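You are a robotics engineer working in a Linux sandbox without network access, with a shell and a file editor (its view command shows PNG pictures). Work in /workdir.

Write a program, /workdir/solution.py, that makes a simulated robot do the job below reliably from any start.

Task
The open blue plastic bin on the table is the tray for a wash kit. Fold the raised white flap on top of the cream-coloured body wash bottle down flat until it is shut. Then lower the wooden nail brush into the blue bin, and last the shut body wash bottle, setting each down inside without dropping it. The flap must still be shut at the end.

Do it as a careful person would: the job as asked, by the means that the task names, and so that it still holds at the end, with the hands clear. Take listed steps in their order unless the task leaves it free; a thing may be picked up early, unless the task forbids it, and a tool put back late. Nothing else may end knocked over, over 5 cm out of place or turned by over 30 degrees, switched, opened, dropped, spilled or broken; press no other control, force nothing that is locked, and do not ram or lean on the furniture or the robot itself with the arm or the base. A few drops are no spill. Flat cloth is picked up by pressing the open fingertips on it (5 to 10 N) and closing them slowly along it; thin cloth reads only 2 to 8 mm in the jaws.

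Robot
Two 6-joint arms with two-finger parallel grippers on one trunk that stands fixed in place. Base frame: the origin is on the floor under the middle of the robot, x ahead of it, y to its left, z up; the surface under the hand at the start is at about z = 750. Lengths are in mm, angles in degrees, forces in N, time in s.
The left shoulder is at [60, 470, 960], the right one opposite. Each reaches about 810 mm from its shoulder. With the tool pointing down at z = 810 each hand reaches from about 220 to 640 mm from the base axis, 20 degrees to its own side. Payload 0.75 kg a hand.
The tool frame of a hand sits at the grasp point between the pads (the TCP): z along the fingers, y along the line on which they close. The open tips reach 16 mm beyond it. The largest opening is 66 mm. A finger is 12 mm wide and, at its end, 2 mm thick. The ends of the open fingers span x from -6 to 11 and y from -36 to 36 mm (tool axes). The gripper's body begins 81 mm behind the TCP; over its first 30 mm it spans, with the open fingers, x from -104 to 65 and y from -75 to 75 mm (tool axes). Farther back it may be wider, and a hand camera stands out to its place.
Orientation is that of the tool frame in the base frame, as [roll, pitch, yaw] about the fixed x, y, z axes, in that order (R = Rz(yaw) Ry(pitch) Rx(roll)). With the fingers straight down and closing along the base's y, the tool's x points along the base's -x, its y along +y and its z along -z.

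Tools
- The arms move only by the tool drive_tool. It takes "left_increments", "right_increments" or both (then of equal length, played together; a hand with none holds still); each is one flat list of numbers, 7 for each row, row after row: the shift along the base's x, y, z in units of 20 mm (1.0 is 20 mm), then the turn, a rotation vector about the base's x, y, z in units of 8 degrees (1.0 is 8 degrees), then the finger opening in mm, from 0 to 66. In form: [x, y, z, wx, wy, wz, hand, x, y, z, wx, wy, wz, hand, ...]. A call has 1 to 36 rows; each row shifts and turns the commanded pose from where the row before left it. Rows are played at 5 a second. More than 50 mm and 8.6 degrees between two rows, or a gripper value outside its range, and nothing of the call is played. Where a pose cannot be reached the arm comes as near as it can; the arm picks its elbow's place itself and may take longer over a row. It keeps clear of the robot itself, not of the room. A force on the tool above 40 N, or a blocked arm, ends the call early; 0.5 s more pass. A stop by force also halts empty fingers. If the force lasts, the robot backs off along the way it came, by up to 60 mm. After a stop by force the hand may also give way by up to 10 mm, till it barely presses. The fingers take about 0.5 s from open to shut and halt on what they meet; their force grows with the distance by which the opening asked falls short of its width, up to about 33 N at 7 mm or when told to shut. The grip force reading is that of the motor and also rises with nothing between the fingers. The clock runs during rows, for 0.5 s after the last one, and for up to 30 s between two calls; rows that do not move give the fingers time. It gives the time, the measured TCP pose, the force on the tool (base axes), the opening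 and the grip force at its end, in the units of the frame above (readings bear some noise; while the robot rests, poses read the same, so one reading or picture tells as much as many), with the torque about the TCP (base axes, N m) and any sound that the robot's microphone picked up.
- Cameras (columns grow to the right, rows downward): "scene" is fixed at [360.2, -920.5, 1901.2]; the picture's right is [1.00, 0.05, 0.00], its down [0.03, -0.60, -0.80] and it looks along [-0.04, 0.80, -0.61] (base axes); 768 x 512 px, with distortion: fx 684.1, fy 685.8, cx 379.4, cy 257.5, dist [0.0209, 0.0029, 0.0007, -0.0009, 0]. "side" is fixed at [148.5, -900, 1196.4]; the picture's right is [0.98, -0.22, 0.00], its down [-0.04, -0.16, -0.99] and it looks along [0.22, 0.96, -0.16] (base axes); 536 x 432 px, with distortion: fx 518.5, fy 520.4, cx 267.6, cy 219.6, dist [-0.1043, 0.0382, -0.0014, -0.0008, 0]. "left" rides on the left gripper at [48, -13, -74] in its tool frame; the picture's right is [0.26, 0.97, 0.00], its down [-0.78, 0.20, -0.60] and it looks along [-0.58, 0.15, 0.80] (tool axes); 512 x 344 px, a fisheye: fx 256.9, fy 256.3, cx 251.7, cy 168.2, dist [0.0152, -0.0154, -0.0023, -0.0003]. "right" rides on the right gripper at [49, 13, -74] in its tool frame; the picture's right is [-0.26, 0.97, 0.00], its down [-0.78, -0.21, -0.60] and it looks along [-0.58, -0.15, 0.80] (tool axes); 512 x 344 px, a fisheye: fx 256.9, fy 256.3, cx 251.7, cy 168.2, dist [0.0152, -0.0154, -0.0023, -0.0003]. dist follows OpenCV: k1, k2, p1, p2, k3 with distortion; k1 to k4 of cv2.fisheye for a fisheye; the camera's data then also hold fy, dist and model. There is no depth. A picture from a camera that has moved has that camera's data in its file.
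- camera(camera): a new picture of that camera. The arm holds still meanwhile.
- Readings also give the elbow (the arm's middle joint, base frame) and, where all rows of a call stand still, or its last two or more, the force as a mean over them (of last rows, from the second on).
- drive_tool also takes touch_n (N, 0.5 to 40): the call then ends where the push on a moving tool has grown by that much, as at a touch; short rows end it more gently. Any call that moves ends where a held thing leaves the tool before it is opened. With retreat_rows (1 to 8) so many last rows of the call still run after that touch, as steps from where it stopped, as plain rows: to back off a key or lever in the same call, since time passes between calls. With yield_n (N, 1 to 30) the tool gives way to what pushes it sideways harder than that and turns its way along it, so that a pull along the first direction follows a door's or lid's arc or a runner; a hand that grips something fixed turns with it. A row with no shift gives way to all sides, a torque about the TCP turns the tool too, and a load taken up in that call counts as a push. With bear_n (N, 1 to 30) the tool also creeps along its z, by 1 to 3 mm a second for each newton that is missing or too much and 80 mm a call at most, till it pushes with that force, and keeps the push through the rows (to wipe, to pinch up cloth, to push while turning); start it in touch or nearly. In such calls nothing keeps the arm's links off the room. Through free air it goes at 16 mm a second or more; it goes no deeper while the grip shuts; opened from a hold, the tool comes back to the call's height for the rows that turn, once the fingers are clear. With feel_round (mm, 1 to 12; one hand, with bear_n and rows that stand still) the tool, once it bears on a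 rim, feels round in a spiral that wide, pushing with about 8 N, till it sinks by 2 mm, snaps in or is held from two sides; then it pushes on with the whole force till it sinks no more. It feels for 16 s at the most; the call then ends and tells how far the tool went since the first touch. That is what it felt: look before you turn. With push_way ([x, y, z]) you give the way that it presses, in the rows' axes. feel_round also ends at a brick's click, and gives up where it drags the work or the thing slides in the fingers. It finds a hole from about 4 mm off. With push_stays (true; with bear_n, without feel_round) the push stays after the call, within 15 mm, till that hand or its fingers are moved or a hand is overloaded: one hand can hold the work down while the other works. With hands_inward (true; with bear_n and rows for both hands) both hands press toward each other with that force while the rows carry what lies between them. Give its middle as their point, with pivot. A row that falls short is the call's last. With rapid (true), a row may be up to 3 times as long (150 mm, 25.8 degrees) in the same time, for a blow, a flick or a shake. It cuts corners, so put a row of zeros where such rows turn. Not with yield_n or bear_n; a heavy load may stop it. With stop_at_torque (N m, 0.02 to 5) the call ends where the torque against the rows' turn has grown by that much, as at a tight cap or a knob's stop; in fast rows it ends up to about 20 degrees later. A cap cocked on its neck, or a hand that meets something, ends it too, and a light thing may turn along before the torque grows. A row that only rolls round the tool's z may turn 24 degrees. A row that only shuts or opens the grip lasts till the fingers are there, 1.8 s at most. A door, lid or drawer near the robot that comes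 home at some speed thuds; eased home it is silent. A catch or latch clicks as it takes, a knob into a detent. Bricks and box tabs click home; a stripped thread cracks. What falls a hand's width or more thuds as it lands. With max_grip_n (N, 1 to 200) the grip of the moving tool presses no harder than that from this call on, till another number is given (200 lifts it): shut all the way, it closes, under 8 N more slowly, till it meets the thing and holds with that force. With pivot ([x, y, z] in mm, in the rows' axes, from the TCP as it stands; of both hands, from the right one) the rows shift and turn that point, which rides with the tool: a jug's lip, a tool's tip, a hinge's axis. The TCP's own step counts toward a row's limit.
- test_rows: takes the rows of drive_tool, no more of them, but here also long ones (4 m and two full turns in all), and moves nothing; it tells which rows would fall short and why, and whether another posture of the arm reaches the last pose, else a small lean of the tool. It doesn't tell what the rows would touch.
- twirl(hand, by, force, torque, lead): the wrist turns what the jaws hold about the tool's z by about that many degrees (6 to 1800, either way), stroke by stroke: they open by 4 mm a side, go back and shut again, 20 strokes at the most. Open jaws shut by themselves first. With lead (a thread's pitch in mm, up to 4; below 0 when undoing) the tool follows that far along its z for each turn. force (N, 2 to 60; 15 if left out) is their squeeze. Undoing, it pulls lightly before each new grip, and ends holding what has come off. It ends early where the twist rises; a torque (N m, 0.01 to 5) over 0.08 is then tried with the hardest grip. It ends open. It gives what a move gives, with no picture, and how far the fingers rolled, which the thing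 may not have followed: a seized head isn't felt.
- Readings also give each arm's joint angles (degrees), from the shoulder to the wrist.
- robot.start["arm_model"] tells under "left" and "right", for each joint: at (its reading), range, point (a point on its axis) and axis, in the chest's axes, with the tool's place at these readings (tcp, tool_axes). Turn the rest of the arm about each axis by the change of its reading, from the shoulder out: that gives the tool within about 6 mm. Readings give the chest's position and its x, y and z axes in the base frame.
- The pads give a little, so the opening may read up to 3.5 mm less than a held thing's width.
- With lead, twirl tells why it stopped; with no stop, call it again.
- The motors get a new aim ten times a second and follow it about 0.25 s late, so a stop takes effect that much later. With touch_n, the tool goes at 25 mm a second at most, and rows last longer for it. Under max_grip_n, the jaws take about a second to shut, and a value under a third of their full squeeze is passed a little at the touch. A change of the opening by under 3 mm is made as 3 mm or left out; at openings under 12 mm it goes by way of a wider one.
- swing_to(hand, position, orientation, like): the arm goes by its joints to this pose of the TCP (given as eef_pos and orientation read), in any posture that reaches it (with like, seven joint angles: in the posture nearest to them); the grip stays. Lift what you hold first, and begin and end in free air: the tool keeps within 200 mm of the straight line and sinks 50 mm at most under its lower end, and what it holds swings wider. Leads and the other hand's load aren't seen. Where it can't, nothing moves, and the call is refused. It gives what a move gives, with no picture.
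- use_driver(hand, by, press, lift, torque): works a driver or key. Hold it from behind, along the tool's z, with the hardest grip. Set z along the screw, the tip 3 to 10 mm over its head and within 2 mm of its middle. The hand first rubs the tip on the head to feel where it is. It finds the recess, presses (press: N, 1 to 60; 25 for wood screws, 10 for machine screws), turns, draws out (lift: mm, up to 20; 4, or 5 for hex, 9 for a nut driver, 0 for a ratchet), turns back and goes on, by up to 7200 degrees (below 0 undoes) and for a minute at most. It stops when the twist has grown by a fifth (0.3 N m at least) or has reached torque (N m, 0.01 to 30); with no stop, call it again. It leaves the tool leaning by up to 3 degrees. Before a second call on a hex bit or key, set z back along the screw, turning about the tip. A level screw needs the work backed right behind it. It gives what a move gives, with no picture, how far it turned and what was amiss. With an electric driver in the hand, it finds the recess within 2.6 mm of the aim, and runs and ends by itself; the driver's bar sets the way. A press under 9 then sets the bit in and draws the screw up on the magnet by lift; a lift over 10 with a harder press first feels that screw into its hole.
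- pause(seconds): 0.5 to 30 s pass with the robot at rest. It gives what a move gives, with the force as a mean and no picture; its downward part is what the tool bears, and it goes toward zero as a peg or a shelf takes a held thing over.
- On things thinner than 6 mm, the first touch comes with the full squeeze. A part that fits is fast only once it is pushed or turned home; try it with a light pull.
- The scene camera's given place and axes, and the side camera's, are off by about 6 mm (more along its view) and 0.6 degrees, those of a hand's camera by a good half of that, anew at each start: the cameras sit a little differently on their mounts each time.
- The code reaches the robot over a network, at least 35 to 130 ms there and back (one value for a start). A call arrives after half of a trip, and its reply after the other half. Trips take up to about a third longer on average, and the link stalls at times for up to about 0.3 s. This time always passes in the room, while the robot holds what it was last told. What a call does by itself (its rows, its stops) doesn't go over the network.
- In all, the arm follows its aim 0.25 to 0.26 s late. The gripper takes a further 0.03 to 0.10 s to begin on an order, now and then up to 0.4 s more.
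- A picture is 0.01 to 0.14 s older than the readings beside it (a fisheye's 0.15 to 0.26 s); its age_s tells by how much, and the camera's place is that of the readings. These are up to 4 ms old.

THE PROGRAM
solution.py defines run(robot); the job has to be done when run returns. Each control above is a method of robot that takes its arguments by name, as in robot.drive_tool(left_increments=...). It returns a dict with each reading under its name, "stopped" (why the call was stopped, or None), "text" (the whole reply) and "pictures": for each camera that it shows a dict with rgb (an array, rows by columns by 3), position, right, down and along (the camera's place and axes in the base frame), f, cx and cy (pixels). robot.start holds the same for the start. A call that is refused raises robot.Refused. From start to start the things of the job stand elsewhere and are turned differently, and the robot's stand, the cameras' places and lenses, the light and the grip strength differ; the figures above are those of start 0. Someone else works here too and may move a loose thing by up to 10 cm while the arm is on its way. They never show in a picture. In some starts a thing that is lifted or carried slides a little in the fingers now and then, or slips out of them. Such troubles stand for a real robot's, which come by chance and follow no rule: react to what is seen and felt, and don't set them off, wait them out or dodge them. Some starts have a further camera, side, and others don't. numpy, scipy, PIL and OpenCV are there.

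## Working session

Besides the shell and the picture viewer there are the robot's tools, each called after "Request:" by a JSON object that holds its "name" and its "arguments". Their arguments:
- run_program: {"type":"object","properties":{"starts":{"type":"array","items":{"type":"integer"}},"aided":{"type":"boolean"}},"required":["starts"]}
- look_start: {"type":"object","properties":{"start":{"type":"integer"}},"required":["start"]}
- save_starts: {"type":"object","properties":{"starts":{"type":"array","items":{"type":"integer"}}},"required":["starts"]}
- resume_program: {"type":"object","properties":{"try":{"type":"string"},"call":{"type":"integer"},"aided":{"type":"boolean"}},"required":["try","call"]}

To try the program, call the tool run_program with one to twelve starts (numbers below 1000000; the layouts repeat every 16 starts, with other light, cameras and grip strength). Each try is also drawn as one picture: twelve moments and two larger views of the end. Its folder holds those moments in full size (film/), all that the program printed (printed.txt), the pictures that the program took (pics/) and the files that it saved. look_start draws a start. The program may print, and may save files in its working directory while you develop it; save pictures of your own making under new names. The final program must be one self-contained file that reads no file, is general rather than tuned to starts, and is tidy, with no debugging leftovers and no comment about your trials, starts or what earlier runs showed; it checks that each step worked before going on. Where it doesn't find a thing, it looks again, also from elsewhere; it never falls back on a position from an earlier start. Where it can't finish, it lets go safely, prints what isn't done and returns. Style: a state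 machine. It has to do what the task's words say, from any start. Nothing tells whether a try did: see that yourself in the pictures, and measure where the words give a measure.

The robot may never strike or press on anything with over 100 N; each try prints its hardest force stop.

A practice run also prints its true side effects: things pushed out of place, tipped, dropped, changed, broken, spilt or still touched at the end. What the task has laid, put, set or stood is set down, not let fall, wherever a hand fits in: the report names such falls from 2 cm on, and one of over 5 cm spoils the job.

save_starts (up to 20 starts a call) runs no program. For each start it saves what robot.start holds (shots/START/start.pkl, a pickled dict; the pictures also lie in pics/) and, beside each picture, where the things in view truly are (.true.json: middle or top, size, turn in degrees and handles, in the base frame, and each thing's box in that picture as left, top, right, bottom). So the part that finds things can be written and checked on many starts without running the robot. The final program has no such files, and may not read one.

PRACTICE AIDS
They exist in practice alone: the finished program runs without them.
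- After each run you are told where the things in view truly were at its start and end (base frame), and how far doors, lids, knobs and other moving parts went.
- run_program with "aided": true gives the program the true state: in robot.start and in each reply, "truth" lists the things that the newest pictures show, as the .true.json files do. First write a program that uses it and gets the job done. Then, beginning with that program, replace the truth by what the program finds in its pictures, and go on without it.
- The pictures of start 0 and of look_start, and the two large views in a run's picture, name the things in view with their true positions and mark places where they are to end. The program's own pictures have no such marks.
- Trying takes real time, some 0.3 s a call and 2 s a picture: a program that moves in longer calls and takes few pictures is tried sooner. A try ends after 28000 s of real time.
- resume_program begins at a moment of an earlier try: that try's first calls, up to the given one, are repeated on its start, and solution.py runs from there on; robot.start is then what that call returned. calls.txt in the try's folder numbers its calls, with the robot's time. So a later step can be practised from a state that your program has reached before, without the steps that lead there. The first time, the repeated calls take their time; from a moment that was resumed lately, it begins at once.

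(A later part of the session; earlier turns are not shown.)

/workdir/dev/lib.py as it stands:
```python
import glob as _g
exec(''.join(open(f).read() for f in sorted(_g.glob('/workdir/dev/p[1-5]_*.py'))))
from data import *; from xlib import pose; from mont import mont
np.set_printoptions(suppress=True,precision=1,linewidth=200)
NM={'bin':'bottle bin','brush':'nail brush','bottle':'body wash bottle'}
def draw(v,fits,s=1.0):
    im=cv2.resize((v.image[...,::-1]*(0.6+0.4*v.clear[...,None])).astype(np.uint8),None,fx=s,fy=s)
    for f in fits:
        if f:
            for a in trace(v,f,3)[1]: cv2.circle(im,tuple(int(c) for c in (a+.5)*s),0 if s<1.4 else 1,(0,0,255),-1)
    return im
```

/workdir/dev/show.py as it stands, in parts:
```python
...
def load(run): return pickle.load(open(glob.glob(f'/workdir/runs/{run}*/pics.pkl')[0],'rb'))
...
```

```bash
cd /workdir/dev; cat p6_job.py dbg.py build.py show.py
```

```text
# ---------------------------------------------------------------- the job

RAISED_FLAP, NEARLY_FLAT = 110.0, 22.0
# Height of the point to look at, and the camera's distance from it.
LOOK_AT = {"bottle": (130.0, 235.0), "brush": (25.0, 300.0), "bin": (70.0, 350.0)}
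SURE, PLAUSIBLE = 0.45, 0.22  # scores of a fit
MOST_SETBACKS = 14


class State(Enum):
    DECIDE = auto()
    SEARCH = auto()
    FOLD = auto()
    PRESS = auto()
    PICK = auto()
    PLACE = auto()
    INSPECT = auto()
    RECOVER = auto()
    END = auto()


def one(poses):
    """The first of many poses."""
    return poses[0][0], poses[1][0]


class Job:
    """The state machine. Each state's method does one step, checks it, and returns the next state."""

    def __init__(self, robot):
        self.robot = robot
        self.arms = [Arm(robot, side) for side in SHOULDERS]
        self.arm = None
        self.room_views = [View(picture) for name, picture in robot.start["pictures"].items() if name not in SHOULDERS]
        self.things, self.lost = {}, {}
        self.latched = self.inspected = False
        self.target = self.transfer = self.grip = self.drop = None
        self.setbacks = 0

    def run(self):
        steps = {State.DECIDE: self.decide, State.SEARCH: self.search, State.FOLD: self.fold, State.PRESS: self.press,
                 State.PICK: self.pick, State.PLACE: self.place, State.INSPECT: self.inspect, State.RECOVER: self.recover}
        state = State.DECIDE
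        while state is not State.END:
            try:
                state = steps[state]()
            except (Setback, self.robot.Refused) as trouble:
                print(f"{state.name.lower()}: {trouble}")
                if isinstance(trouble, Slipped):
                    self.forget(self.target, self.arm.position)
                self.setbacks += 1
                state = State.RECOVER if self.setbacks <= MOST_SETBACKS + 2 else State.END
        self.report()

    def report(self):
        undone = [] if self.latched else ["the flap is not known to be shut"]
        undone += [f"the {name} is not in the bin" for name in ("brush", "bottle") if not self.stowed(name)]
        print("Not done: " + "; ".join(undone) if undone else "The flap is shut, and brush and bottle are in the bin.")

    # ---- what is known

    def others(self, name):
        return [thing for thing in self.things.values() if thing.name != name]

    def inside_bin(self, point):
        tray = self.things.get("bin")
        return tray is not None and (np.abs(tray.to_own(point)[:2]) < [BIN_HALF_WIDTH - 8, BIN_HALF_LENGTH - 8]).all()

    def stowed(self, name):
        return name in self.things and self.inside_bin(self.things[name].foot)

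    def forget(self, name, near=None):
        """Mark a thing as lost, to be sought first near its last place or the given one."""
        if name in self.things:
            thing = self.things.pop(name)
            self.lost[name] = thing if near is None else replace(thing, foot=np.array([*near[:2], TABLE_Z]))

    def models(self, name):
        """The ways in which the named thing may be found."""
        model = self.things.get(name) or self.lost.get(name) or Thing(name, TABLE_Z * UP, flap=RAISED_FLAP)
        if name != "bottle":
            return [replace(model, flap=0.0)]
        return [replace(model, flap=flap) for flap in ((0.0, RAISED_FLAP) if model.flap < 100 else (RAISED_FLAP,))]

    def note(self, fit):
        """Take over a fit from the working hand's camera; tells how far the thing is from where it was thought."""
        thing, known = fit.thing, self.things.get(fit.thing.name) or self.lost.get(fit.thing.name)
        alike_both_ways = thing.name == "brush" or thing.name == "bottle" and thing.flap < 40
        if known and alike_both_ways:
            thing = replace(thing, yaw=known.yaw + wrap(thing.yaw - known.yaw, 180))
        if thing.name == "bin" and known:
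            for inner in filter(self.stowed, ("brush", "bottle")):
                content = self.things[inner]
                self.things[inner] = replace(content, foot=thing.to_base(known.to_own(content.foot)),
                                             yaw=content.yaw + thing.yaw - known.yaw)
        if thing.name == "bottle" and thing.flap > NEARLY_FLAT:
            self.latched = False
        self.things[thing.name] = thing
        self.arm.learn(fit)
        return np.linalg.norm(thing.foot - known.foot) if known else np.inf

    # ---- looking

    def use(self, arm):
        """Make this the working arm, once the other one is out of the way. With None, both arms make way."""
        for other in self.arms:
            if other is not arm:
                other.park()
        self.arm = arm

    def sight(self, name, middle, half_size=140):
        """The best fit of the named thing in a new picture of the working hand's camera."""
        arm = self.arm
        view = arm.view()
        if arm.held_width:
            parts = replace(self.transfer.thing, foot=np.zeros(3), yaw=0.0).parts()
            view.hide([self.transfer.in_hand(part, self.grip[None])[0] @ arm.read_rotation.T + arm.read_position
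                       for part in parts], 10)
        fits = find(view, self.models(name), middle, half_size, arm.lean, arm.rise)[:1]
        if name in self.things:
            known = self.things[name]
            flaps = {known.flap} | ({0.0, 35.0, 70.0} if name == "bottle" and known.flap < 100 else set())
            tracked = [track(view, replace(known, flap=flap), arm.lean, arm.rise) for flap in flaps]
            fits = [replace(fit, score=fit.score - 0.03) for fit in fits] + tracked
        return max(fits, key=lambda fit: fit.score, default=None)

    def look_from_afar(self, name, foot, wish, lowest=FREE_HEIGHT, give=25.0):
        """Look at where the thing should be, from new angles until it shows well; tells whether it did."""
        height, distance = LOOK_AT[name]
        for attempt, swing in enumerate((0, 50, -50)):
            pose = look_pose(self.arm, foot + height * UP, distance + 30 * attempt, lowest, spin(swing) @ wish, give)
            self.arm.travel(*pose, lowest, tolerance=15.0)
            fit = self.sight(name, foot)
            if fit and fit.score > SURE and fit.shown > (0.35 if self.arm.held_width else 0.6):
                self.note(fit)
                return True
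            if fit and fit.score > PLAUSIBLE:
                foot = fit.thing.foot
            elif attempt or name not in self.things:
                break
        return False

    def revisit(self, name, wish, lowest=FREE_HEIGHT, give=25.0):
        if not self.look_from_afar(name, self.things[name].foot, wish, lowest, give):
            self.forget(name)
            raise Setback(f"the {name} is not where it was")

    def look_closely(self, name):
        """Look from where the hand is; tells how far the thing is from where it was thought."""
        fit = self.sight(name, self.things[name].foot)
        if not fit or fit.score < SURE - 0.1:
            raise Setback(f"the {name} does not show from close by")
        return self.note(fit)

    def line_up(self, name, pose_for):
        """Go to a pose near the thing, and follow it until a picture shows it where it was thought."""
        for _ in range(4):
            position, rotation = pose_for(self.things[name])
            if np.linalg.norm((position - self.arm.position)[:2]) < 25 and self.arm.position[2] < position[2] + 40:
                self.arm.move(position, rotation)
            else:
                self.arm.travel(position, rotation, FREE_HEIGHT, tolerance=4.0)
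            shift = self.look_closely(name)
            if shift < 4:
                return
            if shift > 25:
                raise Setback(f"the {name} has moved")
        raise Setback(f"the {name} does not keep its place")

    def leads(self, name):
        """Places where the named thing may be: near its last one, then as the cameras suggest."""
        if name in self.lost:
            yield self.lost[name].foot
        if self.setbacks or name in self.lost:
            self.use(None)
            self.room_views = [View(self.robot.camera(camera=camera)["pictures"][camera])
                               for camera in self.robot.start["pictures"] if camera not in SHOULDERS]
        fits = [fit for view in self.room_views for fit in find(view, self.models(name), (450, 0), 700)]
        yield from (fit.thing.foot for fit in best_apart(fits)[:3] if fit.score > PLAUSIBLE)
        for arm in self.arms:
            for inward, pitch in ((45, 0), (45, 25), (75, 15), (10, 0), (10, 25)):
                self.use(arm)
                bearing = -np.sign(arm.shoulder[1]) * inward
                arm.travel(arm.shoulder + spin(bearing) @ [330, 0, 150], attitude(bearing, pitch), FREE_HEIGHT, 20.0)
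                fit = self.sight(name, (450, 0), 700)
                if fit and fit.score > PLAUSIBLE:
                    yield fit.thing.foot

    # ---- states

    def decide(self):
        if self.setbacks > MOST_SETBACKS:
            self.use(None)
            return State.END
        self.target = next((name for name in ("bin", "brush", "bottle") if name not in self.things), None)
        if self.target:
            return State.SEARCH
        if self.things["bottle"].flap > NEARLY_FLAT:
            return State.FOLD
        if not self.latched:
            return State.PRESS
        self.target = next((name for name in ("brush", "bottle") if not self.stowed(name)), None)
        if self.target:
            return State.PICK
        if not self.inspected:
            return State.INSPECT
        self.use(None)
        return State.END

    def search(self):
        for foot in self.leads(self.target):
            self.use(min(self.arms, key=lambda arm: arm.distance(foot) - 60 * (arm is self.arm)))
            if self.look_from_afar(self.target, foot, attitude(self.arm.bearing(foot))):
                return State.DECIDE
        self.setbacks += 4
        raise Setback(f"the {self.target} is not found")

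    def take_stance(self):
        """Choose the arm and its stance for work on the flap."""
        plans = {arm: plan_sweep(arm, self.things["bottle"], self.others("bottle")) for arm in self.arms}
        arm = min(plans, key=lambda arm: plans[arm][1] - (arm is self.arm))
        if plans[arm][1] > UNFIT:
            raise Setback("the flap is out of reach")
        self.use(arm)
        return arm, plans[arm][0]

    def fold(self):
        """Carry the flap over with one open finger, along the arc of its hinge, so that the bottle stays put."""
        arm, stance = self.take_stance()
        self.revisit("bottle", sweep_poses(self.things["bottle"], [90], stance)[0][1])

        def above_start(bottle):
            position, rotation = sweep_poses(bottle, [bottle.flap + 25], stance)[0]
            return arm.raised(position, rotation, bottle.foot[2] + 248), rotation

        self.line_up("bottle", above_start)
        bottle = self.things["bottle"]
        start, *arc = sweep_poses(bottle, np.linspace(bottle.flap + 25, 12, int(bottle.flap / 16) + 3), stance)
        arm.move(*start)
        for pose in arc:
            arm.follow([pose], 8.0)
        arm.lift(bottle.foot[2] + 245)
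        self.things["bottle"] = replace(bottle, flap=10.0)
        self.look_closely("bottle")
        if self.things["bottle"].flap > NEARLY_FLAT:
            raise Setback("the flap is still up")
        return State.PRESS

    def press(self):
        """Press the front of the flap down with the shut fingertips until it clicks."""
        arm, stance = self.take_stance()

        def above_flap(bottle, height=45):
            rotation = sweep_poses(bottle, [0], stance)[0][1]
            position = bottle.to_base([0, -11, FLAP_TOP]) - TIP_LENGTH * rotation[:, 2]
            return arm.raised(position, rotation, position[2] + height), rotation

        self.line_up("bottle", above_flap)
        arm.set_opening(0.0)
        arm.move(*above_flap(self.things["bottle"], 14), tolerance=2.0)
        clicks = arm.clicks
        pushed = arm.press_down(32.0, 42.0, lambda: arm.clicks > clicks)
        arm.shift((pushed + 20) * UP)
        arm.lift(self.things["bottle"].foot[2] + 245)
        arm.set_opening(WIDE_OPEN)
        self.latched = arm.clicks > clicks
        self.look_closely("bottle")
        if not self.latched:
            raise Setback("the flap has not clicked shut")
        return State.DECIDE

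    def plan_transfer(self):
        thing, others, tray = self.things[self.target], self.others(self.target), self.things["bin"]
        plans = {transfer: transfer.plan() for transfer in (Transfer(arm, thing, others, tray) for arm in self.arms)}
        self.transfer = min(plans, key=lambda transfer: plans[transfer][2])
        self.grip, self.drop, cost = plans[self.transfer]
        if cost > UNFIT:
            raise Setback(f"no way to bring the {self.target} to the bin")

    def pick(self):
        name = self.target
        self.plan_transfer()
        self.use(self.transfer.arm)
        self.revisit(name, one(self.transfer.pick_poses(self.grip[None]))[1])
        self.plan_transfer()
        arm, transfer, grips = self.arm, self.transfer, self.grip[None]
        if transfer.arm is not arm:
            raise Setback(f"the {name} now suits the other arm")

        def approach(thing):
            transfer.thing = thing
            return one(transfer.approach_poses(grips))

        self.line_up(name, approach)
        transfer.thing = self.things[name]
        position, rotation = one(transfer.pick_poses(grips))
        arm.move(position - 22 * rotation[:, 2], rotation)
        arm.move(position, rotation)
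        self.sight(name, transfer.thing.foot)
        arm.set_opening(0.0)
        if not 28 < arm.width < 48:
            raise Setback(f"the fingers have missed the {name}")
        arm.held_width = arm.width
        arm.lift(transfer.height)
        return State.PLACE

    def place(self):
        arm, name, grips = self.arm, self.target, self.grip[None]
        rotation = one(self.transfer.drop_poses(grips, self.drop[None]))[1]
        self.revisit("bin", rotation, self.transfer.height, 25.0 if name == "brush" else 2.0)
        self.transfer = Transfer(arm, self.transfer.thing, self.others(name), self.things["bin"])
        self.drop, cost = self.transfer.plan_drop(self.grip, self.drop)
        if cost > UNFIT:
            raise Setback(f"there is no room for the {name}")
        self.set_down(self.transfer, self.drop)
        return State.DECIDE

    def set_down(self, transfer, drop):
        """Lower the held thing until its support is felt, let go, draw back and see that it rests there."""
        arm, name = self.arm, self.target
        position, rotation = one(transfer.drop_poses(self.grip[None], drop[None]))
        arm.travel(arm.raised(position, rotation, position[2] + 45), rotation, transfer.height, tolerance=4.0)
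        arm.move(arm.raised(position, rotation, position[2] + 22), rotation, tolerance=3.0)
        pushed = arm.press_down(42.0, 5.0)
        if pushed < 5:
            raise Setback(f"nothing bears the {name}")
        arm.shift(pushed * UP)
        arm.set_opening(min(arm.width + 20, WIDE_OPEN))
        self.things[name] = transfer.dropped(drop)
        self.inspected = False
        arm.lift(arm.position[2] + 60)
        arm.set_opening(WIDE_OPEN) if name == "bottle" else None
        self.look_closely(name)
        arm.lift(FREE_HEIGHT)
        arm.set_opening(WIDE_OPEN)

    def inspect(self):
        """See that the bottle stands in the bin with its flap down."""
        wish = self.arm.rotation
        self.revisit("bin", wish)
        self.revisit("bottle", wish)
        self.inspected = True
        return State.DECIDE

    def recover(self):
        """Set back what the hand still holds, and bring it up into free air with open fingers."""
        arm = self.arm
        if arm:
            if arm.held_width:
                thing = self.transfer.thing
                self.set_down(Transfer(arm, thing, self.others(thing.name), thing), np.array([0, 0, 0, self.grip[3], 0]))
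            if arm.width > 10:
                arm.set_opening(min(arm.width + 20, WIDE_OPEN))
            arm.lift(FREE_HEIGHT)
            arm.set_opening(WIDE_OPEN)
        return State.DECIDE


def run(robot):
    Job(robot).run()

# ======== development hooks
import pickle as _pk, time as _tm, traceback as _tb
np.set_printoptions(suppress=True,precision=1,linewidth=220)
_NM={'bin':'bottle bin','brush':'nail brush','bottle':'body wash bottle'}
class _R:
    def __init__(s,r): s.r=r; s.start=r.start; s.Refused=r.Refused; s.T={t['name']:t for t in r.start.get('truth',[])}; s.n=0; s.t=0; s.log=open('log.txt','w'); s.pics=[]; s.last=None
    def p(s,*a): print(*a,file=s.log,flush=True)
    def _t(s,r):
        s.n+=1; s.t=r.get('time',s.t)
        for t in r.get('truth',[]):
            o=s.T.get(t['name'])
            if o and t['name'] in _NM.values() and s.job and not(s.job.arm and s.job.arm.held_width and _NM[s.job.target]==t['name']):
                d=np.linalg.norm(np.subtract(t['centre'],o['centre']))
                if d>2.5 or abs(t['tilt']-o['tilt'])>1: s.p('      !! moved',t['name'],o['centre'],'->',t['centre'],'yaw',o['yaw'],t['yaw'],'tilt',t['tilt'])
            s.T[t['name']]=t
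    def drive_tool(s,**k):
        r=s.r.drive_tool(**k); s._t(r); h='left' if 'left_increments' in k else 'right'; rows=np.reshape(k[h+'_increments'],(-1,7))
        ex=[l for l in r['text'].split('\n') if not l.startswith(('time','left','right','chest'))]
        a=s.job.arm; f=s.T.get('body wash bottle flip lid',{}).get('now'); tr=''
        if a and a.held_width and _NM[s.job.target] in s.T:
            t=s.T[_NM[s.job.target]]; tr=f"held {np.array(t['centre'])-r[h+'_eef_pos']} tilt {t['tilt']} z {t['foot_top_z'][0]}"
        s.p(f"      .{s.n} t{s.t:.0f} {h[0]} n{len(rows)} d{rows[:,:3].sum(0)*20} at",np.array(r[h+'_eef_pos']),'F',np.array(r[h+'_wrist_force']).round(),'w',r[h+'_gripper_width'],'flap',f,tr,*(['STOP',r['stopped']] if r['stopped'] else []),*ex)
        return r
    def camera(s,**k):
        r=s.r.camera(**k); s._t(r); s.last=r['pictures'][k['camera']]; return r
def _wrap(cls,name,fn):
    old=getattr(cls,name); setattr(cls,name,lambda s,*a,**k:fn(old,s,*a,**k))
def _sight(old,s,name,*a,**k):
    f=old(s,name,*a,**k); R=s.robot; t=R.T.get(_NM[name]); arm=s.arm
    R.pics.append(dict(pic=R.last,tool=(arm.read_position,arm.read_rotation),width=arm.width,name=name,lean=arm.lean,rise=arm.rise,known=s.things.get(name) and vars(s.things[name]),truth=dict(R.T),fit=f and {**vars(f),'thing':vars(f.thing)},held=arm.held_width and s.target,call=R.n,side=arm.side))
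    if f: R.p(f"   see#{len(R.pics)-1} {name} z{arm.position[2]:.0f} s{f.score:.2f} sh{f.shown:.2f} {f.thing.rest}",f.thing.foot,f'yaw {f.thing.yaw:.0f} flap {f.thing.flap:.0f} lean',f.lean[:2],f'rise {f.rise:.1f}',*(['err',f.thing.foot[:2]-t['centre'][:2],f"{wrap(f.thing.yaw-t['yaw'],360 if name=='bin' else 180):.1f}"] if t else []))
    else: R.p(f'   see#{len(R.pics)-1}',name,'NONE')
    return f
_wrap(Job,'sight',_sight)
def _state(n):
    def f(old,s,*a,**k):
        s.robot.p(f'{n.upper()} {s.target} call {s.robot.n} t {s.robot.t:.0f}')
        try: return old(s,*a,**k)
        except Exception as e: s.robot.p('  ** SETBACK',repr(e)); raise
    _wrap(Job,n,f)
for _n in 'search fold press pick place inspect recover set_down'.split(): _state(_n)
def _pl(old,s,*a,**k):
    r=old(s,*a,**k); s.arm.robot.p('   plan',s.arm.side,s.site.name,*[np.round(x,1) for x in r]); return r
_wrap(Transfer,'plan',_pl); _wrap(Transfer,'plan_drop',_pl)
def _st(old,s):
    r=old(s); s.robot.p('   stance',r[0].side,r[1]); return r
_wrap(Job,'take_stance',_st)
def run(robot):
    R=_R(robot); R.job=None; t0=_tm.time()
    try: R.job=Job(R); R.job.run()
    except Exception: R.p(_tb.format_exc()); print(_tb.format_exc())
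    R.p('END',R.t,R.n,'real',round(_tm.time()-t0)); _pk.dump(R.pics,open('pics.pkl','wb'))
import glob,sys
s=''.join(open(f).read() for f in sorted(glob.glob('/workdir/dev/p[0-6]_*.py')))
if len(sys.argv)>1: s+=open('/workdir/dev/dbg.py').read()
open('/workdir/solution.py','w').write(s)
compile(s,'solution.py','exec'); print(len(s.splitlines()),'lines')
from lib import *
import sys
def load(run): return pickle.load(open(glob.glob(f'/workdir/runs/{run}*/pics.pkl')[0],'rb'))
def mkfit(d): return d and Fit(Thing(**d['thing']),*[d[k] for k in('lean','rise','score','shown')])
if __name__=='__main__':
    ims=[]; w=int(sys.argv[1]); run=None
    for a in sys.argv[2:]:
        if ':' in a: run,a=a.split(':'); P=load(run)
        d=P[int(a)]; v=View(d['pic'],d['tool'],d['width']); f=mkfit(d['fit'])
        im=draw(v,[f]); cv2.putText(im,f"{run}#{a} {f.score if f else 0:.2f}",(2,335),0,.6,(0,255,0),2); ims.append(im)
    mont(ims,max(1,1540//w),'../pics/m.png',w)
```

```bash
cd /workdir; ls runs; cat dev/lib.py dev/data.py dev/t3.py; cut -c1-220 runs/009_start3/log.txt | grep -v '^      \.' | head -120
```

```text
002_start0
003_start14
004_start14
004_start3
005_start14
005_start3
006_start12
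006_start2
006_start4
006_start9
009_start3
import glob as _g
exec(''.join(open(f).read() for f in sorted(_g.glob('/workdir/dev/p[1-5]_*.py'))))
from data import *; from xlib import pose; from mont import mont
np.set_printoptions(suppress=True,precision=1,linewidth=200)
NM={'bin':'bottle bin','brush':'nail brush','bottle':'body wash bottle'}
def draw(v,fits,s=1.0):
    im=cv2.resize((v.image[...,::-1]*(0.6+0.4*v.clear[...,None])).astype(np.uint8),None,fx=s,fy=s)
    for f in fits:
        if f:
            for a in trace(v,f,3)[1]: cv2.circle(im,tuple(int(c) for c in (a+.5)*s),0 if s<1.4 else 1,(0,0,255),-1)
    return im
import pickle,json,glob,os
def fixed(ids=None):
    for i in ids or sorted(int(d) for d in os.listdir('/workdir/shots')):
        s=pickle.load(open(f'/workdir/shots/{i}/start.pkl','rb'))
        for cam in('scene','side'):
            if cam in s['pictures']:
                T={t['name']:t for t in json.load(open(f'/workdir/shots/{i}/pics/000_{cam}.true.json'))['things']}
                yield f'{i}{cam}',s['pictures'][cam],T,s
def hand(pat='006*'):
    for f in sorted(glob.glob(f'/workdir/runs/{pat}/log.pkl')):
        D=pickle.load(open(f,'rb'))
        for k,(h,nm,r) in enumerate(D['pics']):
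            if h in('left','right'):
                import numpy as np
                cp=r['pictures'][h]['position']; 
                def dd(L):
                    from xlib import pose
                    p,R=pose(L[2],h); return np.linalg.norm(R.T@(cp-p)-[48,-13 if h=='left' else 13,-74])
                r={**min(D['log'][h],key=dd)[2],**r}
                yield f.split('/')[-2][9:]+h[0]+str(k),r['pictures'][h],{t['name']:t for t in r['truth']},r,h,nm
from lib import *
import time,sys
class Rb: pass
def layout(i):
    s=pickle.load(open(f'/workdir/shots/{i}/start.pkl','rb')); T={}
    for cam in('scene','side'):
        T.update({t['name']:t for t in json.load(open(f'/workdir/shots/{i}/pics/000_{cam}.true.json'))['things']})
    r=Rb(); r.start=s
    return {h:Arm(r,h) for h in SHOULDERS},{n:Thing(n,np.array([*T[m]['centre'][:2],750.]),T[m]['yaw']) for n,m in NM.items()}
def gap(tr,g,d):
    P,R=tr.drop_poses(g[None],d[None]); cl=np.concatenate([posed(np.vstack([FINGER_POINTS,BODY_POINTS[tr.arm.side]]),P,R),posed(tr.in_hand(tr.outline,g[None]),P,R)],1)
    return 'gap %.0f d %.0f/%.0f'%(clearance(cl,tr.around_site)[0],tr.arm.solve(*tr.pick_poses(g[None]))[1][0],tr.arm.solve(P,R)[1][0])
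if __name__=='__main__':
  np.set_printoptions(precision=0)
  for i in map(int,sys.argv[1:]):
    arms,th=layout(i)
    print(i,'sweep',[(h,*[np.round(x,1) for x in plan_sweep(a,th['bottle'],[th['bin']])]) for h,a in arms.items()])
    for name in('brush','bottle'):
        others=[t for n,t in th.items() if n!=name]; res=None
        for h,a in arms.items():
            if a.distance(th['bin'].foot)>800: continue
            tr=Transfer(a,th[name],others,th['bin']); t0=time.time(); g,d,c=tr.plan(); t1=time.time()-t0
            if c>UNFIT and name=='brush':
                v,c2=minimise(lambda v:tr.drop_cost(v[:,:4],v[:,4:])+(v[:,1]/30)**2+(v[:,2]/24)**2,tr.grip_ranges+tr.drop_ranges); g,d=v[:4],v[4:]; print('   ideal',h,'%.1f'%c2,g,d,gap(tr,g,d))
                if c2<UNFIT: res=res or tr.dropped(d)
            else:
                print('  ',name,h,'cost %.1f'%c,g,d,gap(tr,g,d),'t %.1f'%t1); res=res or tr.dropped(d)
        th[name]=res
SEARCH bin call 0 t 0
   see#0 bin z1078 s0.51 sh0.86 upright [468.5 312.5 750. ] yaw 166 flap 0 lean [-3.7  1.2] rise -2.3 err [6.5 7.5] -5.8
SEARCH brush call 3 t 7
   see#1 brush z1010 s0.74 sh1.00 upright [538.7  76.2 750. ] yaw -13 flap 0 lean [-2.2 -0. ] rise 2.0 err [18.7  0.2] -5.4
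SEARCH bottle call 6 t 12
   see#2 bottle z1030 s0.72 sh1.00 upright [377.3  68.2 750. ] yaw 39 flap 109 lean [-3.9  4.7] rise 1.5 err [-0.7 -1.8] -5.7
FOLD None call 8 t 17
   stance left [0.8 0.8 7.8]
   see#3 bottle z1029 s0.68 sh1.00 upright [379.6  69.9 750. ] yaw 40 flap 109 lean [-4.1  4.7] rise 0.7 err [ 1.6 -0.1] -4.9
   see#4 bottle z997 s0.65 sh1.00 upright [380.5  67.6 750. ] yaw 40 flap 110 lean [-4.2  5. ] rise 2.3 err [ 2.5 -2.4] -5.2
   see#5 bottle z996 s0.80 sh0.70 upright [384.9  69.2 750. ] yaw 40 flap 13 lean [-4.6  4.9] rise 2.4 err [ 6.9 -0.8] -5.4
PRESS None call 24 t 40
   stance left [0.8 0.9 8.9]
   see#6 bottle z997 s0.80 sh0.98 upright [383.2  69.1 750. ] yaw 39 flap 11 lean [-4.4  4.9] rise 2.3 err [ 5.2 -0.9] -5.8
   see#7 bottle z1003 s0.79 sh0.92 upright [383.2  68.2 750. ] yaw 38 flap 0 lean [-4.4  5. ] rise 2.0 err [ 5.2 -1.8] -6.5
PICK brush call 39 t 61
   plan left bin [-22.2  12.   18.4 -10.2] [  5.2 -20.    7.2  -5.2  -3.2] 8.3
   plan right bin [-87.6  31.8 -10.   30. ] [ 30.   75.  248.5   8.8  15. ] 9271.4
   see#8 brush z1012 s0.77 sh1.00 upright [524.8  66.9 750. ] yaw -14 flap 0 lean [-5.2  2.4] rise 5.0 err [ 4.8 -9.1] -5.8
   plan left bin [43.9  7.6  1.4 -9. ] [ -6.5 -21.9 180.2   0.4  -7.5] 7.1
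   plan right bin [-88.2  45.   -0.6  30. ] [ 30.   68.  246.1   6.9  15. ] 8915.2
   see#9 brush z844 s0.79 sh1.00 upright [517.1  72.3 750. ] yaw -15 flap 0 lean [-5.8  3.3] rise 0.7 err [-2.9 -3.7] -7.5
   see#10 brush z844 s0.75 sh1.00 upright [516.2  70.7 750. ] yaw -16 flap 0 lean [-6.3  3.5] rise 0.0 err [-3.8 -5.3] -7.7
   see#11 brush z781 s0.72 sh0.95 upright [517.5  73.3 750. ] yaw -16 flap 0 lean [-5.4  3.5] rise 0.9 err [-2.5 -2.7] -7.7
      !! moved nail brush [520.0, 76.0, 767.0] -> [520.0, 71.0, 767.0] yaw 172.0 172.0 tilt 0
PLACE brush call 57 t 93
   see#12 bin z1089 s0.43 sh0.30 upright [483.9 251.3 750. ] yaw 77 flap 0 lean [-6.3  4.3] rise 0.1 err [ 21.9 -53.7] -94.8
   see#13 bin z1109 s0.29 sh0.19 upright [468.2 291.3 750. ] yaw 169 flap 0 lean [-6.7  3.1] rise -0.1 err [  6.2 -13.7] -3.3
   see#14 bin z1138 s0.29 sh0.18 upright [458.  298.3 750. ] yaw 167 flap 0 lean [-6.9  2. ] rise -0.0 err [-4.  -6.7] -4.5
  ** SETBACK Setback('the bin is not where it was')
RECOVER brush call 63 t 104
SET_DOWN brush call 63 t 104
   see#15 brush z839 s0.83 sh0.92 upright [519.9  70.7 750. ] yaw -15 flap 0 lean [-6.2  3.5] rise 0.4 err [-1.1 -3.3] -7.3
SEARCH bin call 84 t 135
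   see#16 bin z1087 s0.73 sh0.88 upright [451.8 307.2 750. ] yaw 167 flap 0 lean [-5.1  4.3] rise 0.6 err [-10.2   2.2] -5.2
PICK brush call 86 t 137
   plan left bin [77.   5.7 10.5 -7.3] [  5.7 -34.3  13.5  -2.6  -1. ] 5.8
   plan right bin [-80.9  29.8 -10.   30. ] [ 30.   75.  246.7   7.9  15. ] 7715.3
   see#17 brush z1014 s0.81 sh1.00 upright [514.4  71.8 750. ] yaw -14 flap 0 lean [-3.6  5.1] rise 1.9 err [-6.6 -2.2] -6.4
   plan left bin [-49.2   5.8  18.6  -8.5] [ -5.3  -2.8 181.8  -1.2   1.9] 6.0
   plan right bin [-89.7  44.6  -4.8  30. ] [ 28.2  49.  270.  -25.7  15. ] 7990.7
   see#18 brush z842 s0.73 sh1.00 upright [516.7  70.4 750. ] yaw -16 flap 0 lean [-4.8  3.8] rise 1.1 err [-4.3 -3.6] -7.9
   see#19 brush z779 s0.74 sh0.71 upright [519.8  73.9 750. ] yaw -15 flap 0 lean [-5.1  3.3] rise 1.9 err [-1.2 -0.1] -7.4
      !! moved nail brush [521.0, 74.0, 767.0] -> [520.0, 70.0, 767.0] yaw 172.0 170.0 tilt 0
PLACE brush call 98 t 161
   see#20 bin z1074 s0.27 sh0.27 upright [463.1 303.1 750. ] yaw 166 flap 0 lean [-5.3  2.4] rise 1.2 err [ 1.1 -1.9] -6.1
   see#21 bin z1100 s0.37 sh0.24 upright [467.7 297.  750. ] yaw 167 flap 0 lean [-5.1  3.6] rise 1.1 err [ 5.7 -8. ] -4.8
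   see#22 bin z1125 s0.23 sh0.24 upright [452.2 303.5 750. ] yaw 169 flap 0 lean [-5.8  2.7] rise 1.4 err [-9.8 -1.5] -3.2
  ** SETBACK Setback('the bin is not where it was')
RECOVER brush call 105 t 174
SET_DOWN brush call 105 t 174
   see#23 brush z835 s0.81 sh0.79 upright [516.7  74.  750. ] yaw -16 flap 0 lean [-5.   3.4] rise 0.2 err [-2.3  0. ] -7.4
SEARCH bin call 127 t 206
   see#24 bin z1088 s0.54 sh0.86 upright [467.2 308.4 750. ] yaw 167 flap 0 lean [-4.9  1.1] rise -1.9 err [5.2 3.4] -5.5
PICK brush call 129 t 209
   plan left bin [55.4  7.5  6.5 -3.7] [ -4.9 -39.8 191.    0.1  -4.5] 6.6
   plan right bin [-74.5  42.2  -0.7  30. ] [ 29.8  65.2 245.4   9.   15. ] 8806.6
   see#25 brush z1016 s0.78 sh1.00 upright [536.9  62.1 750. ] yaw -15 flap 0 lean [-5.4  0.2] rise 0.6 err [ 17.9 -11.9] -6.1
   plan left bin [-13.   12.6  -4.3  -7.8] [ -4.9 -25.5 203.7   6.5  -8.5] 9.1
   plan right bin [-53.   44.    8.1  30. ] [ 30.   73.4 245.8   8.7  15. ] 8631.6
   see#26 brush z843 s0.78 sh0.82 upright [520.1  71.7 750. ] yaw -17 flap 0 lean [-5.3  1.2] rise 0.6 err [ 1.1 -2.3] -7.7
   see#27 brush z843 s0.66 sh1.00 upright [521.   68.3 750. ] yaw -17 flap 0 lean [-5.6  0.3] rise 1.3 err [ 2.  -5.7] -8.4
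   see#28 brush z781 s0.67 sh0.96 upright [515.6  71.4 750. ] yaw -17 flap 0 lean [-4.6  3.1] rise 1.1 err [-3.4 -2.6] -8.3
      !! moved nail brush [519.0, 74.0, 767.0] -> [519.0, 71.0, 767.0] yaw 171.0 171.0 tilt 0
PLACE brush call 144 t 235
   see#29 bin z1084 s0.28 sh0.18 upright [480.4 297.4 750. ] yaw 167 flap 0 lean [-5.6 -0.4] rise 1.0 err [18.4 -7.6] -4.9
   see#30 bin z1106 s0.39 sh0.28 upright [485.3 302.7 750. ] yaw -12 flap 0 lean [-5.  -0.4] rise 1.4 err [23.3 -2.3] 175.6
   see#31 bin z1128 s0.18 sh0.27 upright [490.1 247.1 750. ] yaw 167 flap 0 lean [-5.5 -1.2] rise 1.3 err [ 28.1 -57.9] -4.7
  ** SETBACK Setback('the bin is not where it was')
RECOVER brush call 150 t 245
SET_DOWN brush call 150 t 245
   see#32 brush z842 s0.83 sh0.85 upright [521.2  70.3 750. ] yaw -17 flap 0 lean [-5.2  2.5] rise -0.7 err [-0.8 -2.7] -7.5
SEARCH bin call 169 t 274
   see#33 bin z1087 s0.73 sh0.88 upright [454. 309. 750.] yaw 167 flap 0 lean [-4.8  4. ] rise 0.7 err [-8.  4.] -5.3
PICK brush call 171 t 277
   plan left bin [82.2  6.5 10.3 -8.2] [  4.9 -33.3  15.   -2.5  -2. ] 5.6
   plan right bin [66.3 44.4  8.2 30. ] [ 30.   72.  245.8   6.5  15. ] 8249.3
   see#34 brush z1010 s0.78 sh1.00 upright [515.3  72.8 750. ] yaw -16 flap 0 lean [-3.   4.5] rise 2.8 err [-6.7 -0.2] -6.5
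   plan left bin [-39.4   5.   15.5  -8.1] [ -5.9 -37.1 181.8  -0.3   1.6] 5.3
   plan right bin [71.2 43.2  7.7 30. ] [ 26.9  69.  245.5   6.1  15. ] 8234.9
   see#35 brush z843 s0.71 sh1.00 upright [517.3  70.1 750. ] yaw -17 flap 0 lean [-4.3  3.6] rise 1.7 err [-4.7 -2.9] -8.2
   see#36 brush z781 s0.72 sh0.74 upright [519.6  72.9 750. ] yaw -17 flap 0 lean [-5.   3.2] rise 2.0 err [-2.4 -0.1] -7.6
      !! moved nail brush [522.0, 73.0, 767.0] -> [521.0, 70.0, 767.0] yaw 171.0 169.0 tilt 0
PLACE brush call 184 t 302
   see#37 bin z1076 s0.27 sh0.28 upright [464.3 305.7 750. ] yaw 166 flap 0 lean [-5.   2.4] rise 1.7 err [2.3 0.7] -6.3
   see#38 bin z1100 s0.37 sh0.24 upright [468.1 299.  750. ] yaw 167 flap 0 lean [-4.9  3.3] rise 1.7 err [ 6.1 -6. ] -4.9
   see#39 bin z1128 s0.24 sh0.23 upright [449.9 306.7 750. ] yaw 169 flap 0 lean [-5.1  3.3] rise 2.7 err [-12.1   1.7] -3.3
  ** SETBACK Setback('the bin is not where it was')
RECOVER brush call 191 t 314
SET_DOWN brush call 191 t 314
   see#40 brush z834 s0.82 sh0.81 upright [514.4  76.2 750. ] yaw -17 flap 0 lean [-4.6  3.3] rise 1.0 err [-1.6  0.2] -7.0
SEARCH bin call 215 t 349
   see#41 bin z1088 s0.57 sh0.85 upright [443.3 313.3 750. ] yaw 166 flap 0 lean [-3.9  7.7] rise 9.7 err [-18.7   8.3] -5.5
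PICK brush call 217 t 352
   plan left bin [ 4.6  2.4 16.7 -4.5] [ -3.5 -37.8 188.4   1.8   3.3] 4.0
   plan right bin [69.4 45.  10.8 30. ] [ 30.   71.7 246.4   4.1  15. ] 8350.5
   see#42 brush z1015 s0.76 sh1.00 upright [495.1  81.2 750. ] yaw -16 flap 0 lean [-2.1  8.5] rise 9.8 err [-20.9   5.2] -6.0
   plan left bin [-23.3  -0.2  15.9  -7.8] [ -4.1 -34.  182.1   0.1   4.5] 3.9
   plan right bin [-29.9  44.7   1.8  30. ] [ 30.   65.3 246.7   4.1  15. ] 7854.0
   see#43 brush z845 s0.57 sh1.00 upright [508.  73. 750.] yaw -17 flap 0 lean [-2.7  7.2] rise 6.8 err [-8. -3.] -7.3
   see#44 brush z844 s0.76 sh1.00 upright [512.3  73.5 750. ] yaw -18 flap 0 lean [-4.6  4.4] rise 2.8 err [-3.7 -2.5] -7.7
   see#45 brush z845 s0.80 sh1.00 upright [513.1  74.2 750. ] yaw -17 flap 0 lean [-5.1  3.9] rise 1.4 err [-2.9 -1.8] -6.9
   see#46 brush z776 s0.73 sh0.85 upright [514.4  76.3 750. ] yaw -17 flap 0 lean [-5.1  3.4] rise 1.7 err [-1.6  0.3] -6.9
PLACE brush call 241 t 387
   see#47 bin z1075 s0.27 sh0.27 upright [463.2 303.3 750. ] yaw 166 flap 0 lean [-5.1  2.2] rise 0.9 err [ 1.2 -1.7] -5.8
   see#48 bin z1104 s0.36 sh0.24 upright [466.3 300.3 750. ] yaw 168 flap 0 lean [-5.4  3.5] rise 1.4 err [ 4.3 -4.7] -4.4
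   see#49 bin z1130 s0.32 sh0.25 upright [438.4 308.6 750. ] yaw 168 flap 0 lean [-4.9  5.3] rise 1.1 err [-23.6   3.6] -4.2
  ** SETBACK Setback('the bin is not where it was')
RECOVER brush call 248 t 399
SET_DOWN brush call 248 t 399
   see#50 brush z830 s0.79 sh1.00 upright [503.4  82.8 750. ] yaw -17 flap 0 lean [-5.4  3.3] rise 1.0 err [-2.6 -1.2] -7.6
SEARCH bin call 271 t 432
   see#51 bin z1087 s0.55 sh0.86 upright [437.9 315.2 750. ] yaw 166 flap 0 lean [-3.5  8.7] rise 13.3 err [-24.1  10.2] -5.7
PICK brush call 273 t 435
   plan left bin [16.3  1.7 13.5 -4.9] [ -5.7 -36.9 182.2  -0.4   3.1] 3.1
   plan right bin [-51.5  45.   14.3  29.6] [ 30.   75.  245.8   4.7  15. ] 8390.9
   see#52 brush z1010 s0.76 sh1.00 upright [483.3  91.6 750. ] yaw -16 flap 0 lean [-1.1  9.3] rise 12.6 err [-22.7   7.6] -6.5
   plan left bin [-70.4  -3.4  19.7  -5.1] [  0.1 -36.7 183.3  -0.2   6.4] 4.1
   plan right bin [40.6 42.7 26.  30. ] [ 26.9  72.6 -76.4 -35.   15. ] 8129.3
   see#53 brush z848 s0.59 sh1.00 upright [496.9  81.9 750. ] yaw -17 flap 0 lean [-1.8  8.1] rise 7.6 err [-9.1 -2.1] -7.6
```

View /workdir/pics/m.png

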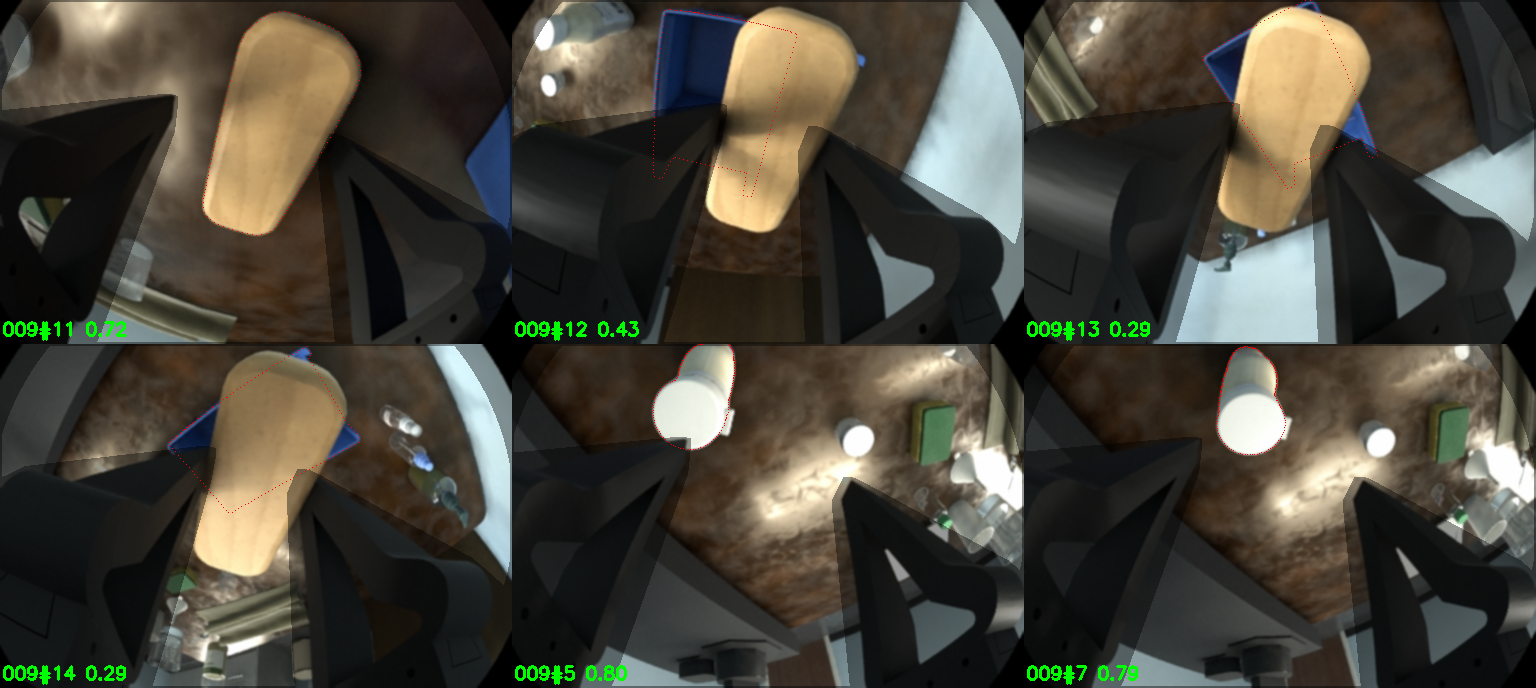

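```bash
cd /workdir; awk '/PICK bottle/{p=1} p' runs/009_start3/log.txt | cut -c1-230 | head -90; cat dev/xlib.py; python3 - <<'E'
import json
print(json.dumps(json.load(open('/workdir/shots/3/pics/000_scene.true.json'))['things'][:3])[:1500])
E
```

```text
PICK bottle call 357 t 568
   plan left bin [182.6   0.8   0.    0. ] [ -7.   43.4 -12.5   0.    0. ] 0.2
   plan right bin [80.2 70.   0.   0. ] [ 30.   75.  175.4   0.    0. ] 584.9
      .358 t572 l n10 d[ -72.8 -239.4   -2.6] at [ 389.4   98.4 1031.5] F [-14.  17.  -9.] w 66.0 flap -0.0 
   see#68 bottle z1028 s0.70 sh1.00 upright [381.1  71.2 750. ] yaw 40 flap 0 lean [-3.9  4.3] rise -1.9 err [3.1 1.2] -5.3
   plan left bin [182.6   0.6   0.    0. ] [ -7.3  43.  -11.5   0.    0. ] 0.1
   plan right bin [78.8 70.   0.   0. ] [ 30.   75.  176.8   0.    0. ] 584.9
      .360 t576 l n3 d[ -4.3 -20.9 -15. ] at [ 388.    76.7 1015.8] F [-15.  19.  -9.] w 66.0 flap -0.0 
      .361 t578 l n4 d[ -3.4   1.  -17.9] at [383.6  76.3 981.2] F [ 18. -21.   4.] w 66.0 flap -0.0 
   see#69 bottle z979 s0.73 sh1.00 upright [382.7  70.3 750. ] yaw 39 flap 3 lean [-3.6  4.3] rise 1.5 err [4.7 0.3] -5.7
      .363 t581 l n6 d[ -1.6  -5.6 -61.5] at [380.6  72.5 940.4] F [ 3. -2.  6.] w 66.0 flap -0.0 
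      .364 t583 l n3 d[ 3.3 -4.1  0.4] at [382.3  70.3 936.1] F [-12.  17.  -1.] w 66.0 flap -0.0 
      .365 t584 l n3 d[ -1.7   3.2 -24.2] at [382.4  70.4 916.9] F [ 2. -2.  6.] w 66.0 flap -0.0 
   see#70 bottle z918 s0.69 sh0.97 upright [382.8  69.1 750. ] yaw 38 flap 0 lean [-3.8  4.4] rise 2.2 err [ 4.8 -0.9] -6.9
      .367 t587 l n2 d[0. 0. 0.] at [382.1  71.1 914.1] F [ 5. -8.  9.] w 38.0 flap -0.0 
      .368 t591 l n16 d[-13.9  18.  175.2] at [ 372.1   82.  1063.5] F [ 3. -4. -9.] w 37.0 flap 0.1 held [ -1.1  -2.  -74.5] tilt 4 z 900.0
PLACE bottle call 368 t 591
      .369 t595 l n17 d[ 31.8 227.    7.2] at [ 405.3  311.  1085.6] F [ 17. -10.   6.] w 37.0 flap 0.1 held [ -2.3   8.  -77.6] tilt 8 z 917.0
   see#71 bin z1087 s0.59 sh0.47 upright [448.1 307.7 750. ] yaw 166 flap 0 lean [-4.3  6.3] rise 0.6 err [-13.9   2.7] -5.6
   plan left bin [ -7.1  43.3 -12.5   0.    0. ] 0.0
SET_DOWN bottle call 370 t 595
      .371 t597 l n4 d[ 42.  -53.2 -23.7] at [ 442.  265. 1069.] F [-14.   9.  -9.] w 37.0 flap 0.1 held [  5.   3. -77.] tilt 6 z 901.0
      .372 t600 l n10 d[   0.3    3.3 -106.7] at [441.6 265.9 968.2] F [ 0. -1.  5.] w 37.0 flap 0.1 held [  5.4   5.1 -77.2] tilt 7 z 800.0
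      .373 t601 l n3 d[ 3.7 -3.9  0.4] at [443.  261.8 964.3] F [-14.   9.  -6.] w 37.0 flap 0.1 held [  5.    4.2 -77.3] tilt 6 z 797.0
      .374 t602 l n3 d[  1.    5.5 -24.6] at [444.9 266.1 944.2] F [ 1. -1.  4.] w 37.0 flap 0.1 held [  5.1   4.9 -77.2] tilt 7 z 776.0
      .375 t603 l n2 d[ 0.  0. -4.] at [444.8 266.1 940.4] F [ 2. -2.  4.] w 37.0 flap 0.1 held [  5.2   5.9 -77.4] tilt 7 z 772.0
      .376 t604 l n2 d[ 0.  0. -4.] at [445.6 265.8 935.7] F [ 1. -2.  4.] w 37.0 flap 0.1 held [  5.4   5.2 -76.7] tilt 7 z 768.0
      .377 t606 l n2 d[-0.4  0.2 -4. ] at [445.2 266.2 931.2] F [ 1. -1.  5.] w 37.0 flap 0.1 held [  5.8   5.8 -77.2] tilt 7 z 763.0
      .378 t606 l n2 d[-0.2 -0.  -4. ] at [445.2 266.4 927.5] F [ 1. -1.  4.] w 36.6 flap 0.1 held [  5.8   5.6 -76.5] tilt 7 z 759.0
      .379 t608 l n2 d[-0.2 -0.1 -4. ] at [445.  266.3 923.2] F [ 1. -2.  4.] w 36.6 flap 0.1 held [  6.    5.7 -77.2] tilt 7 z 755.0
      .380 t608 l n2 d[-0.1 -0.1 -4. ] at [445.4 266.3 919.9] F [ 5. -4.  9.] w 36.6 flap 0.1 held [  5.6   5.7 -76.9] tilt 7 z 752.0
      .381 t610 l n2 d[-0.2 -0.1 -4. ] at [447.9 265.6 919.8] F [10. -7. 15.] w 36.6 flap 0.1 held [  4.1   6.4 -76.8] tilt 6 z 752.0
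      .382 t610 l n2 d[-1.5  0.2 -4. ] at [448.4 265.6 919.8] F [11. -6. 17.] w 36.6 flap 0.1 held [  4.6   6.4 -76.8] tilt 6 z 753.0
      .383 t612 l n2 d[0.  0.  7.9] at [447.  266.2 919.9] F [ 4. -1.  5.] w 36.6 flap 0.1 held [  5.    5.8 -76.9] tilt 6 z 752.0
      !! moved body wash bottle [452.0, 272.0, 843.0] -> [460.0, 278.0, 842.0] yaw 161.0 156.0 tilt 2
      .384 t613 l n2 d[0. 0. 0.] at [444.8 267.3 919.7] F [-2.  2.  3.] w 56.8 flap -0.0 
      .385 t615 l n7 d[ 0.3 -2.5 75.8] at [445.6 264.1 977.9] F [ 0. -0. -8.] w 56.8 flap -0.0 
      .386 t616 l n2 d[0. 0. 0.] at [445.8 264.  979.3] F [-0. -1. -8.] w 65.7 flap -0.0 
   see#72 bottle z980 s0.54 sh1.00 upright [459.7 280.5 754. ] yaw 157 flap 1 lean [-4.   6.4] rise 0.4 err [-0.3 -0.5] 0.5
      .388 t620 l n4 d[-0.6  0.3 35.7] at [ 445.4  265.3 1013.9] F [ 1.  1. -8.] w 65.7 flap -0.0 
      .389 t621 l n2 d[0. 0. 0.] at [ 445.8  265.1 1014.4] F [ 2. -0. -7.] w 65.7 flap -0.0 
INSPECT None call 389 t 621
      .390 t622 l n5 d[-51.6  55.5  60. ] at [ 397.2  318.8 1082.4] F [12. -8.  4.] w 65.7 flap -0.0 
   see#73 bin z1083 s0.47 sh0.88 upright [463.5 307.6 750. ] yaw 166 flap 0 lean [-4.9  2. ] rise -1.9 err [1.5 2.6] -5.7
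      .392 t625 l n5 d[ 61.8 -39.2 -53.5] at [ 452.6  284.3 1036. ] F [-15.   8.  -7.] w 65.7 flap -0.0 
   see#74 bottle z1034 s0.75 sh1.00 upright [460.4 281.2 754. ] yaw 149 flap 3 lean [-5.5  2.3] rise 0.2 err [0.4 0.2] -7.5
      .394 t630 l n11 d[-175.2  120.9   88.7] at [ 285.3  398.2 1124.1] F [10. -6.  6.] w 65.7 flap -0.0 
END 629.9 394 real 653
import numpy as np, pickle, os, sys
from scipy.spatial.transform import Rotation as Rot
np.set_printoptions(suppress=True,linewidth=200)
def pose(r,h):
    return np.array(r[h+'_eef_pos']), Rot.from_euler('xyz',r[h+'_orientation'],degrees=True).as_matrix()
def Rz(a): return Rot.from_euler('z',a,degrees=True).as_matrix()
def Ry(a): return Rot.from_euler('y',a,degrees=True).as_matrix()
def toolR(yaw,pitch=0):
    return Rz(yaw)@Ry(-pitch)@np.diag([-1.,1,-1])
def TT(r): return {t['name']:t for t in r['truth']}
class A:
    def __init__(s,robot,h):
        s.robot=robot;s.h=h;s.cp,s.cR=pose(robot.start,h);s.g=66;s.quiet=False
    def go(s,p=None,R=None,g=None,hold=1,step=30,**kw):
        p=s.cp if p is None else np.array(p,float); R=s.cR if R is None else R
        if g is not None: s.g=g
        d=p-s.cp; w=Rot.from_matrix(R@s.cR.T).as_rotvec(degrees=True)
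        n=int(max(1,np.ceil(np.linalg.norm(d)/step),np.ceil(np.linalg.norm(w)/7)))
        rows=[*(d/n/20),*(w/n/8),s.g]*n+[0,0,0,0,0,0,s.g]*hold
        h=s.h
        r=s.robot.drive_tool(**{h+'_increments':[float(x) for x in rows]},**kw)
        s.cp,s.cR=p,R; s.r=r
        mp,mR=pose(r,h)
        if not s.quiet: print('t',r['time'],'cmd',p.round(1),'err',(mp-p).round(1),Rot.from_matrix(mR@R.T).as_rotvec(degrees=True).round(1),r[h+'_wrist_force'],r[h+'_gripper_width'],r['stopped'],extra(r))
        return r
def extra(r):
    return [l for l in r['text'].split('\n') if not l.startswith(('time','left','right','chest'))]
def st(r):
    T=TT(r); b=T.get('body wash bottle'); f=T.get('body wash bottle flip lid')
    return (f and f['now'], b and (b['centre'],b['yaw'],b['tilt']))
[{"name": "body wash bottle flip lid", "centre": [357.0, 91.0, 944.0], "handles": [[354.0, 94.0, 965.0]], "moves": "turns", "axis": [-0.7, -0.71, 0.0], "pivot": [364.0, 84.0, 927.0], "now": 110.0, "shut_open": [0.0, 150.0], "box": [329, 266, 355, 295]}, {"name": "nail brush", "centre": [520.0, 76.0, 767.0], "size": [95.0, 36.0, 34.0], "yaw": 172.0, "tilt": 0, "foot_top_z": [750.0, 784.0], "box": [388, 395, 440, 449]}, {"name": "bottle bin", "centre": [462.0, 305.0, 812.0], "size": [150.0, 235.0, 125.0], "yaw": 172.0, "tilt": 0, "foot_top_z": [750.0, 875.0], "handles": [[477.0, 419.0, 815.0]], "box": [399, 238, 560, 390]}]
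```

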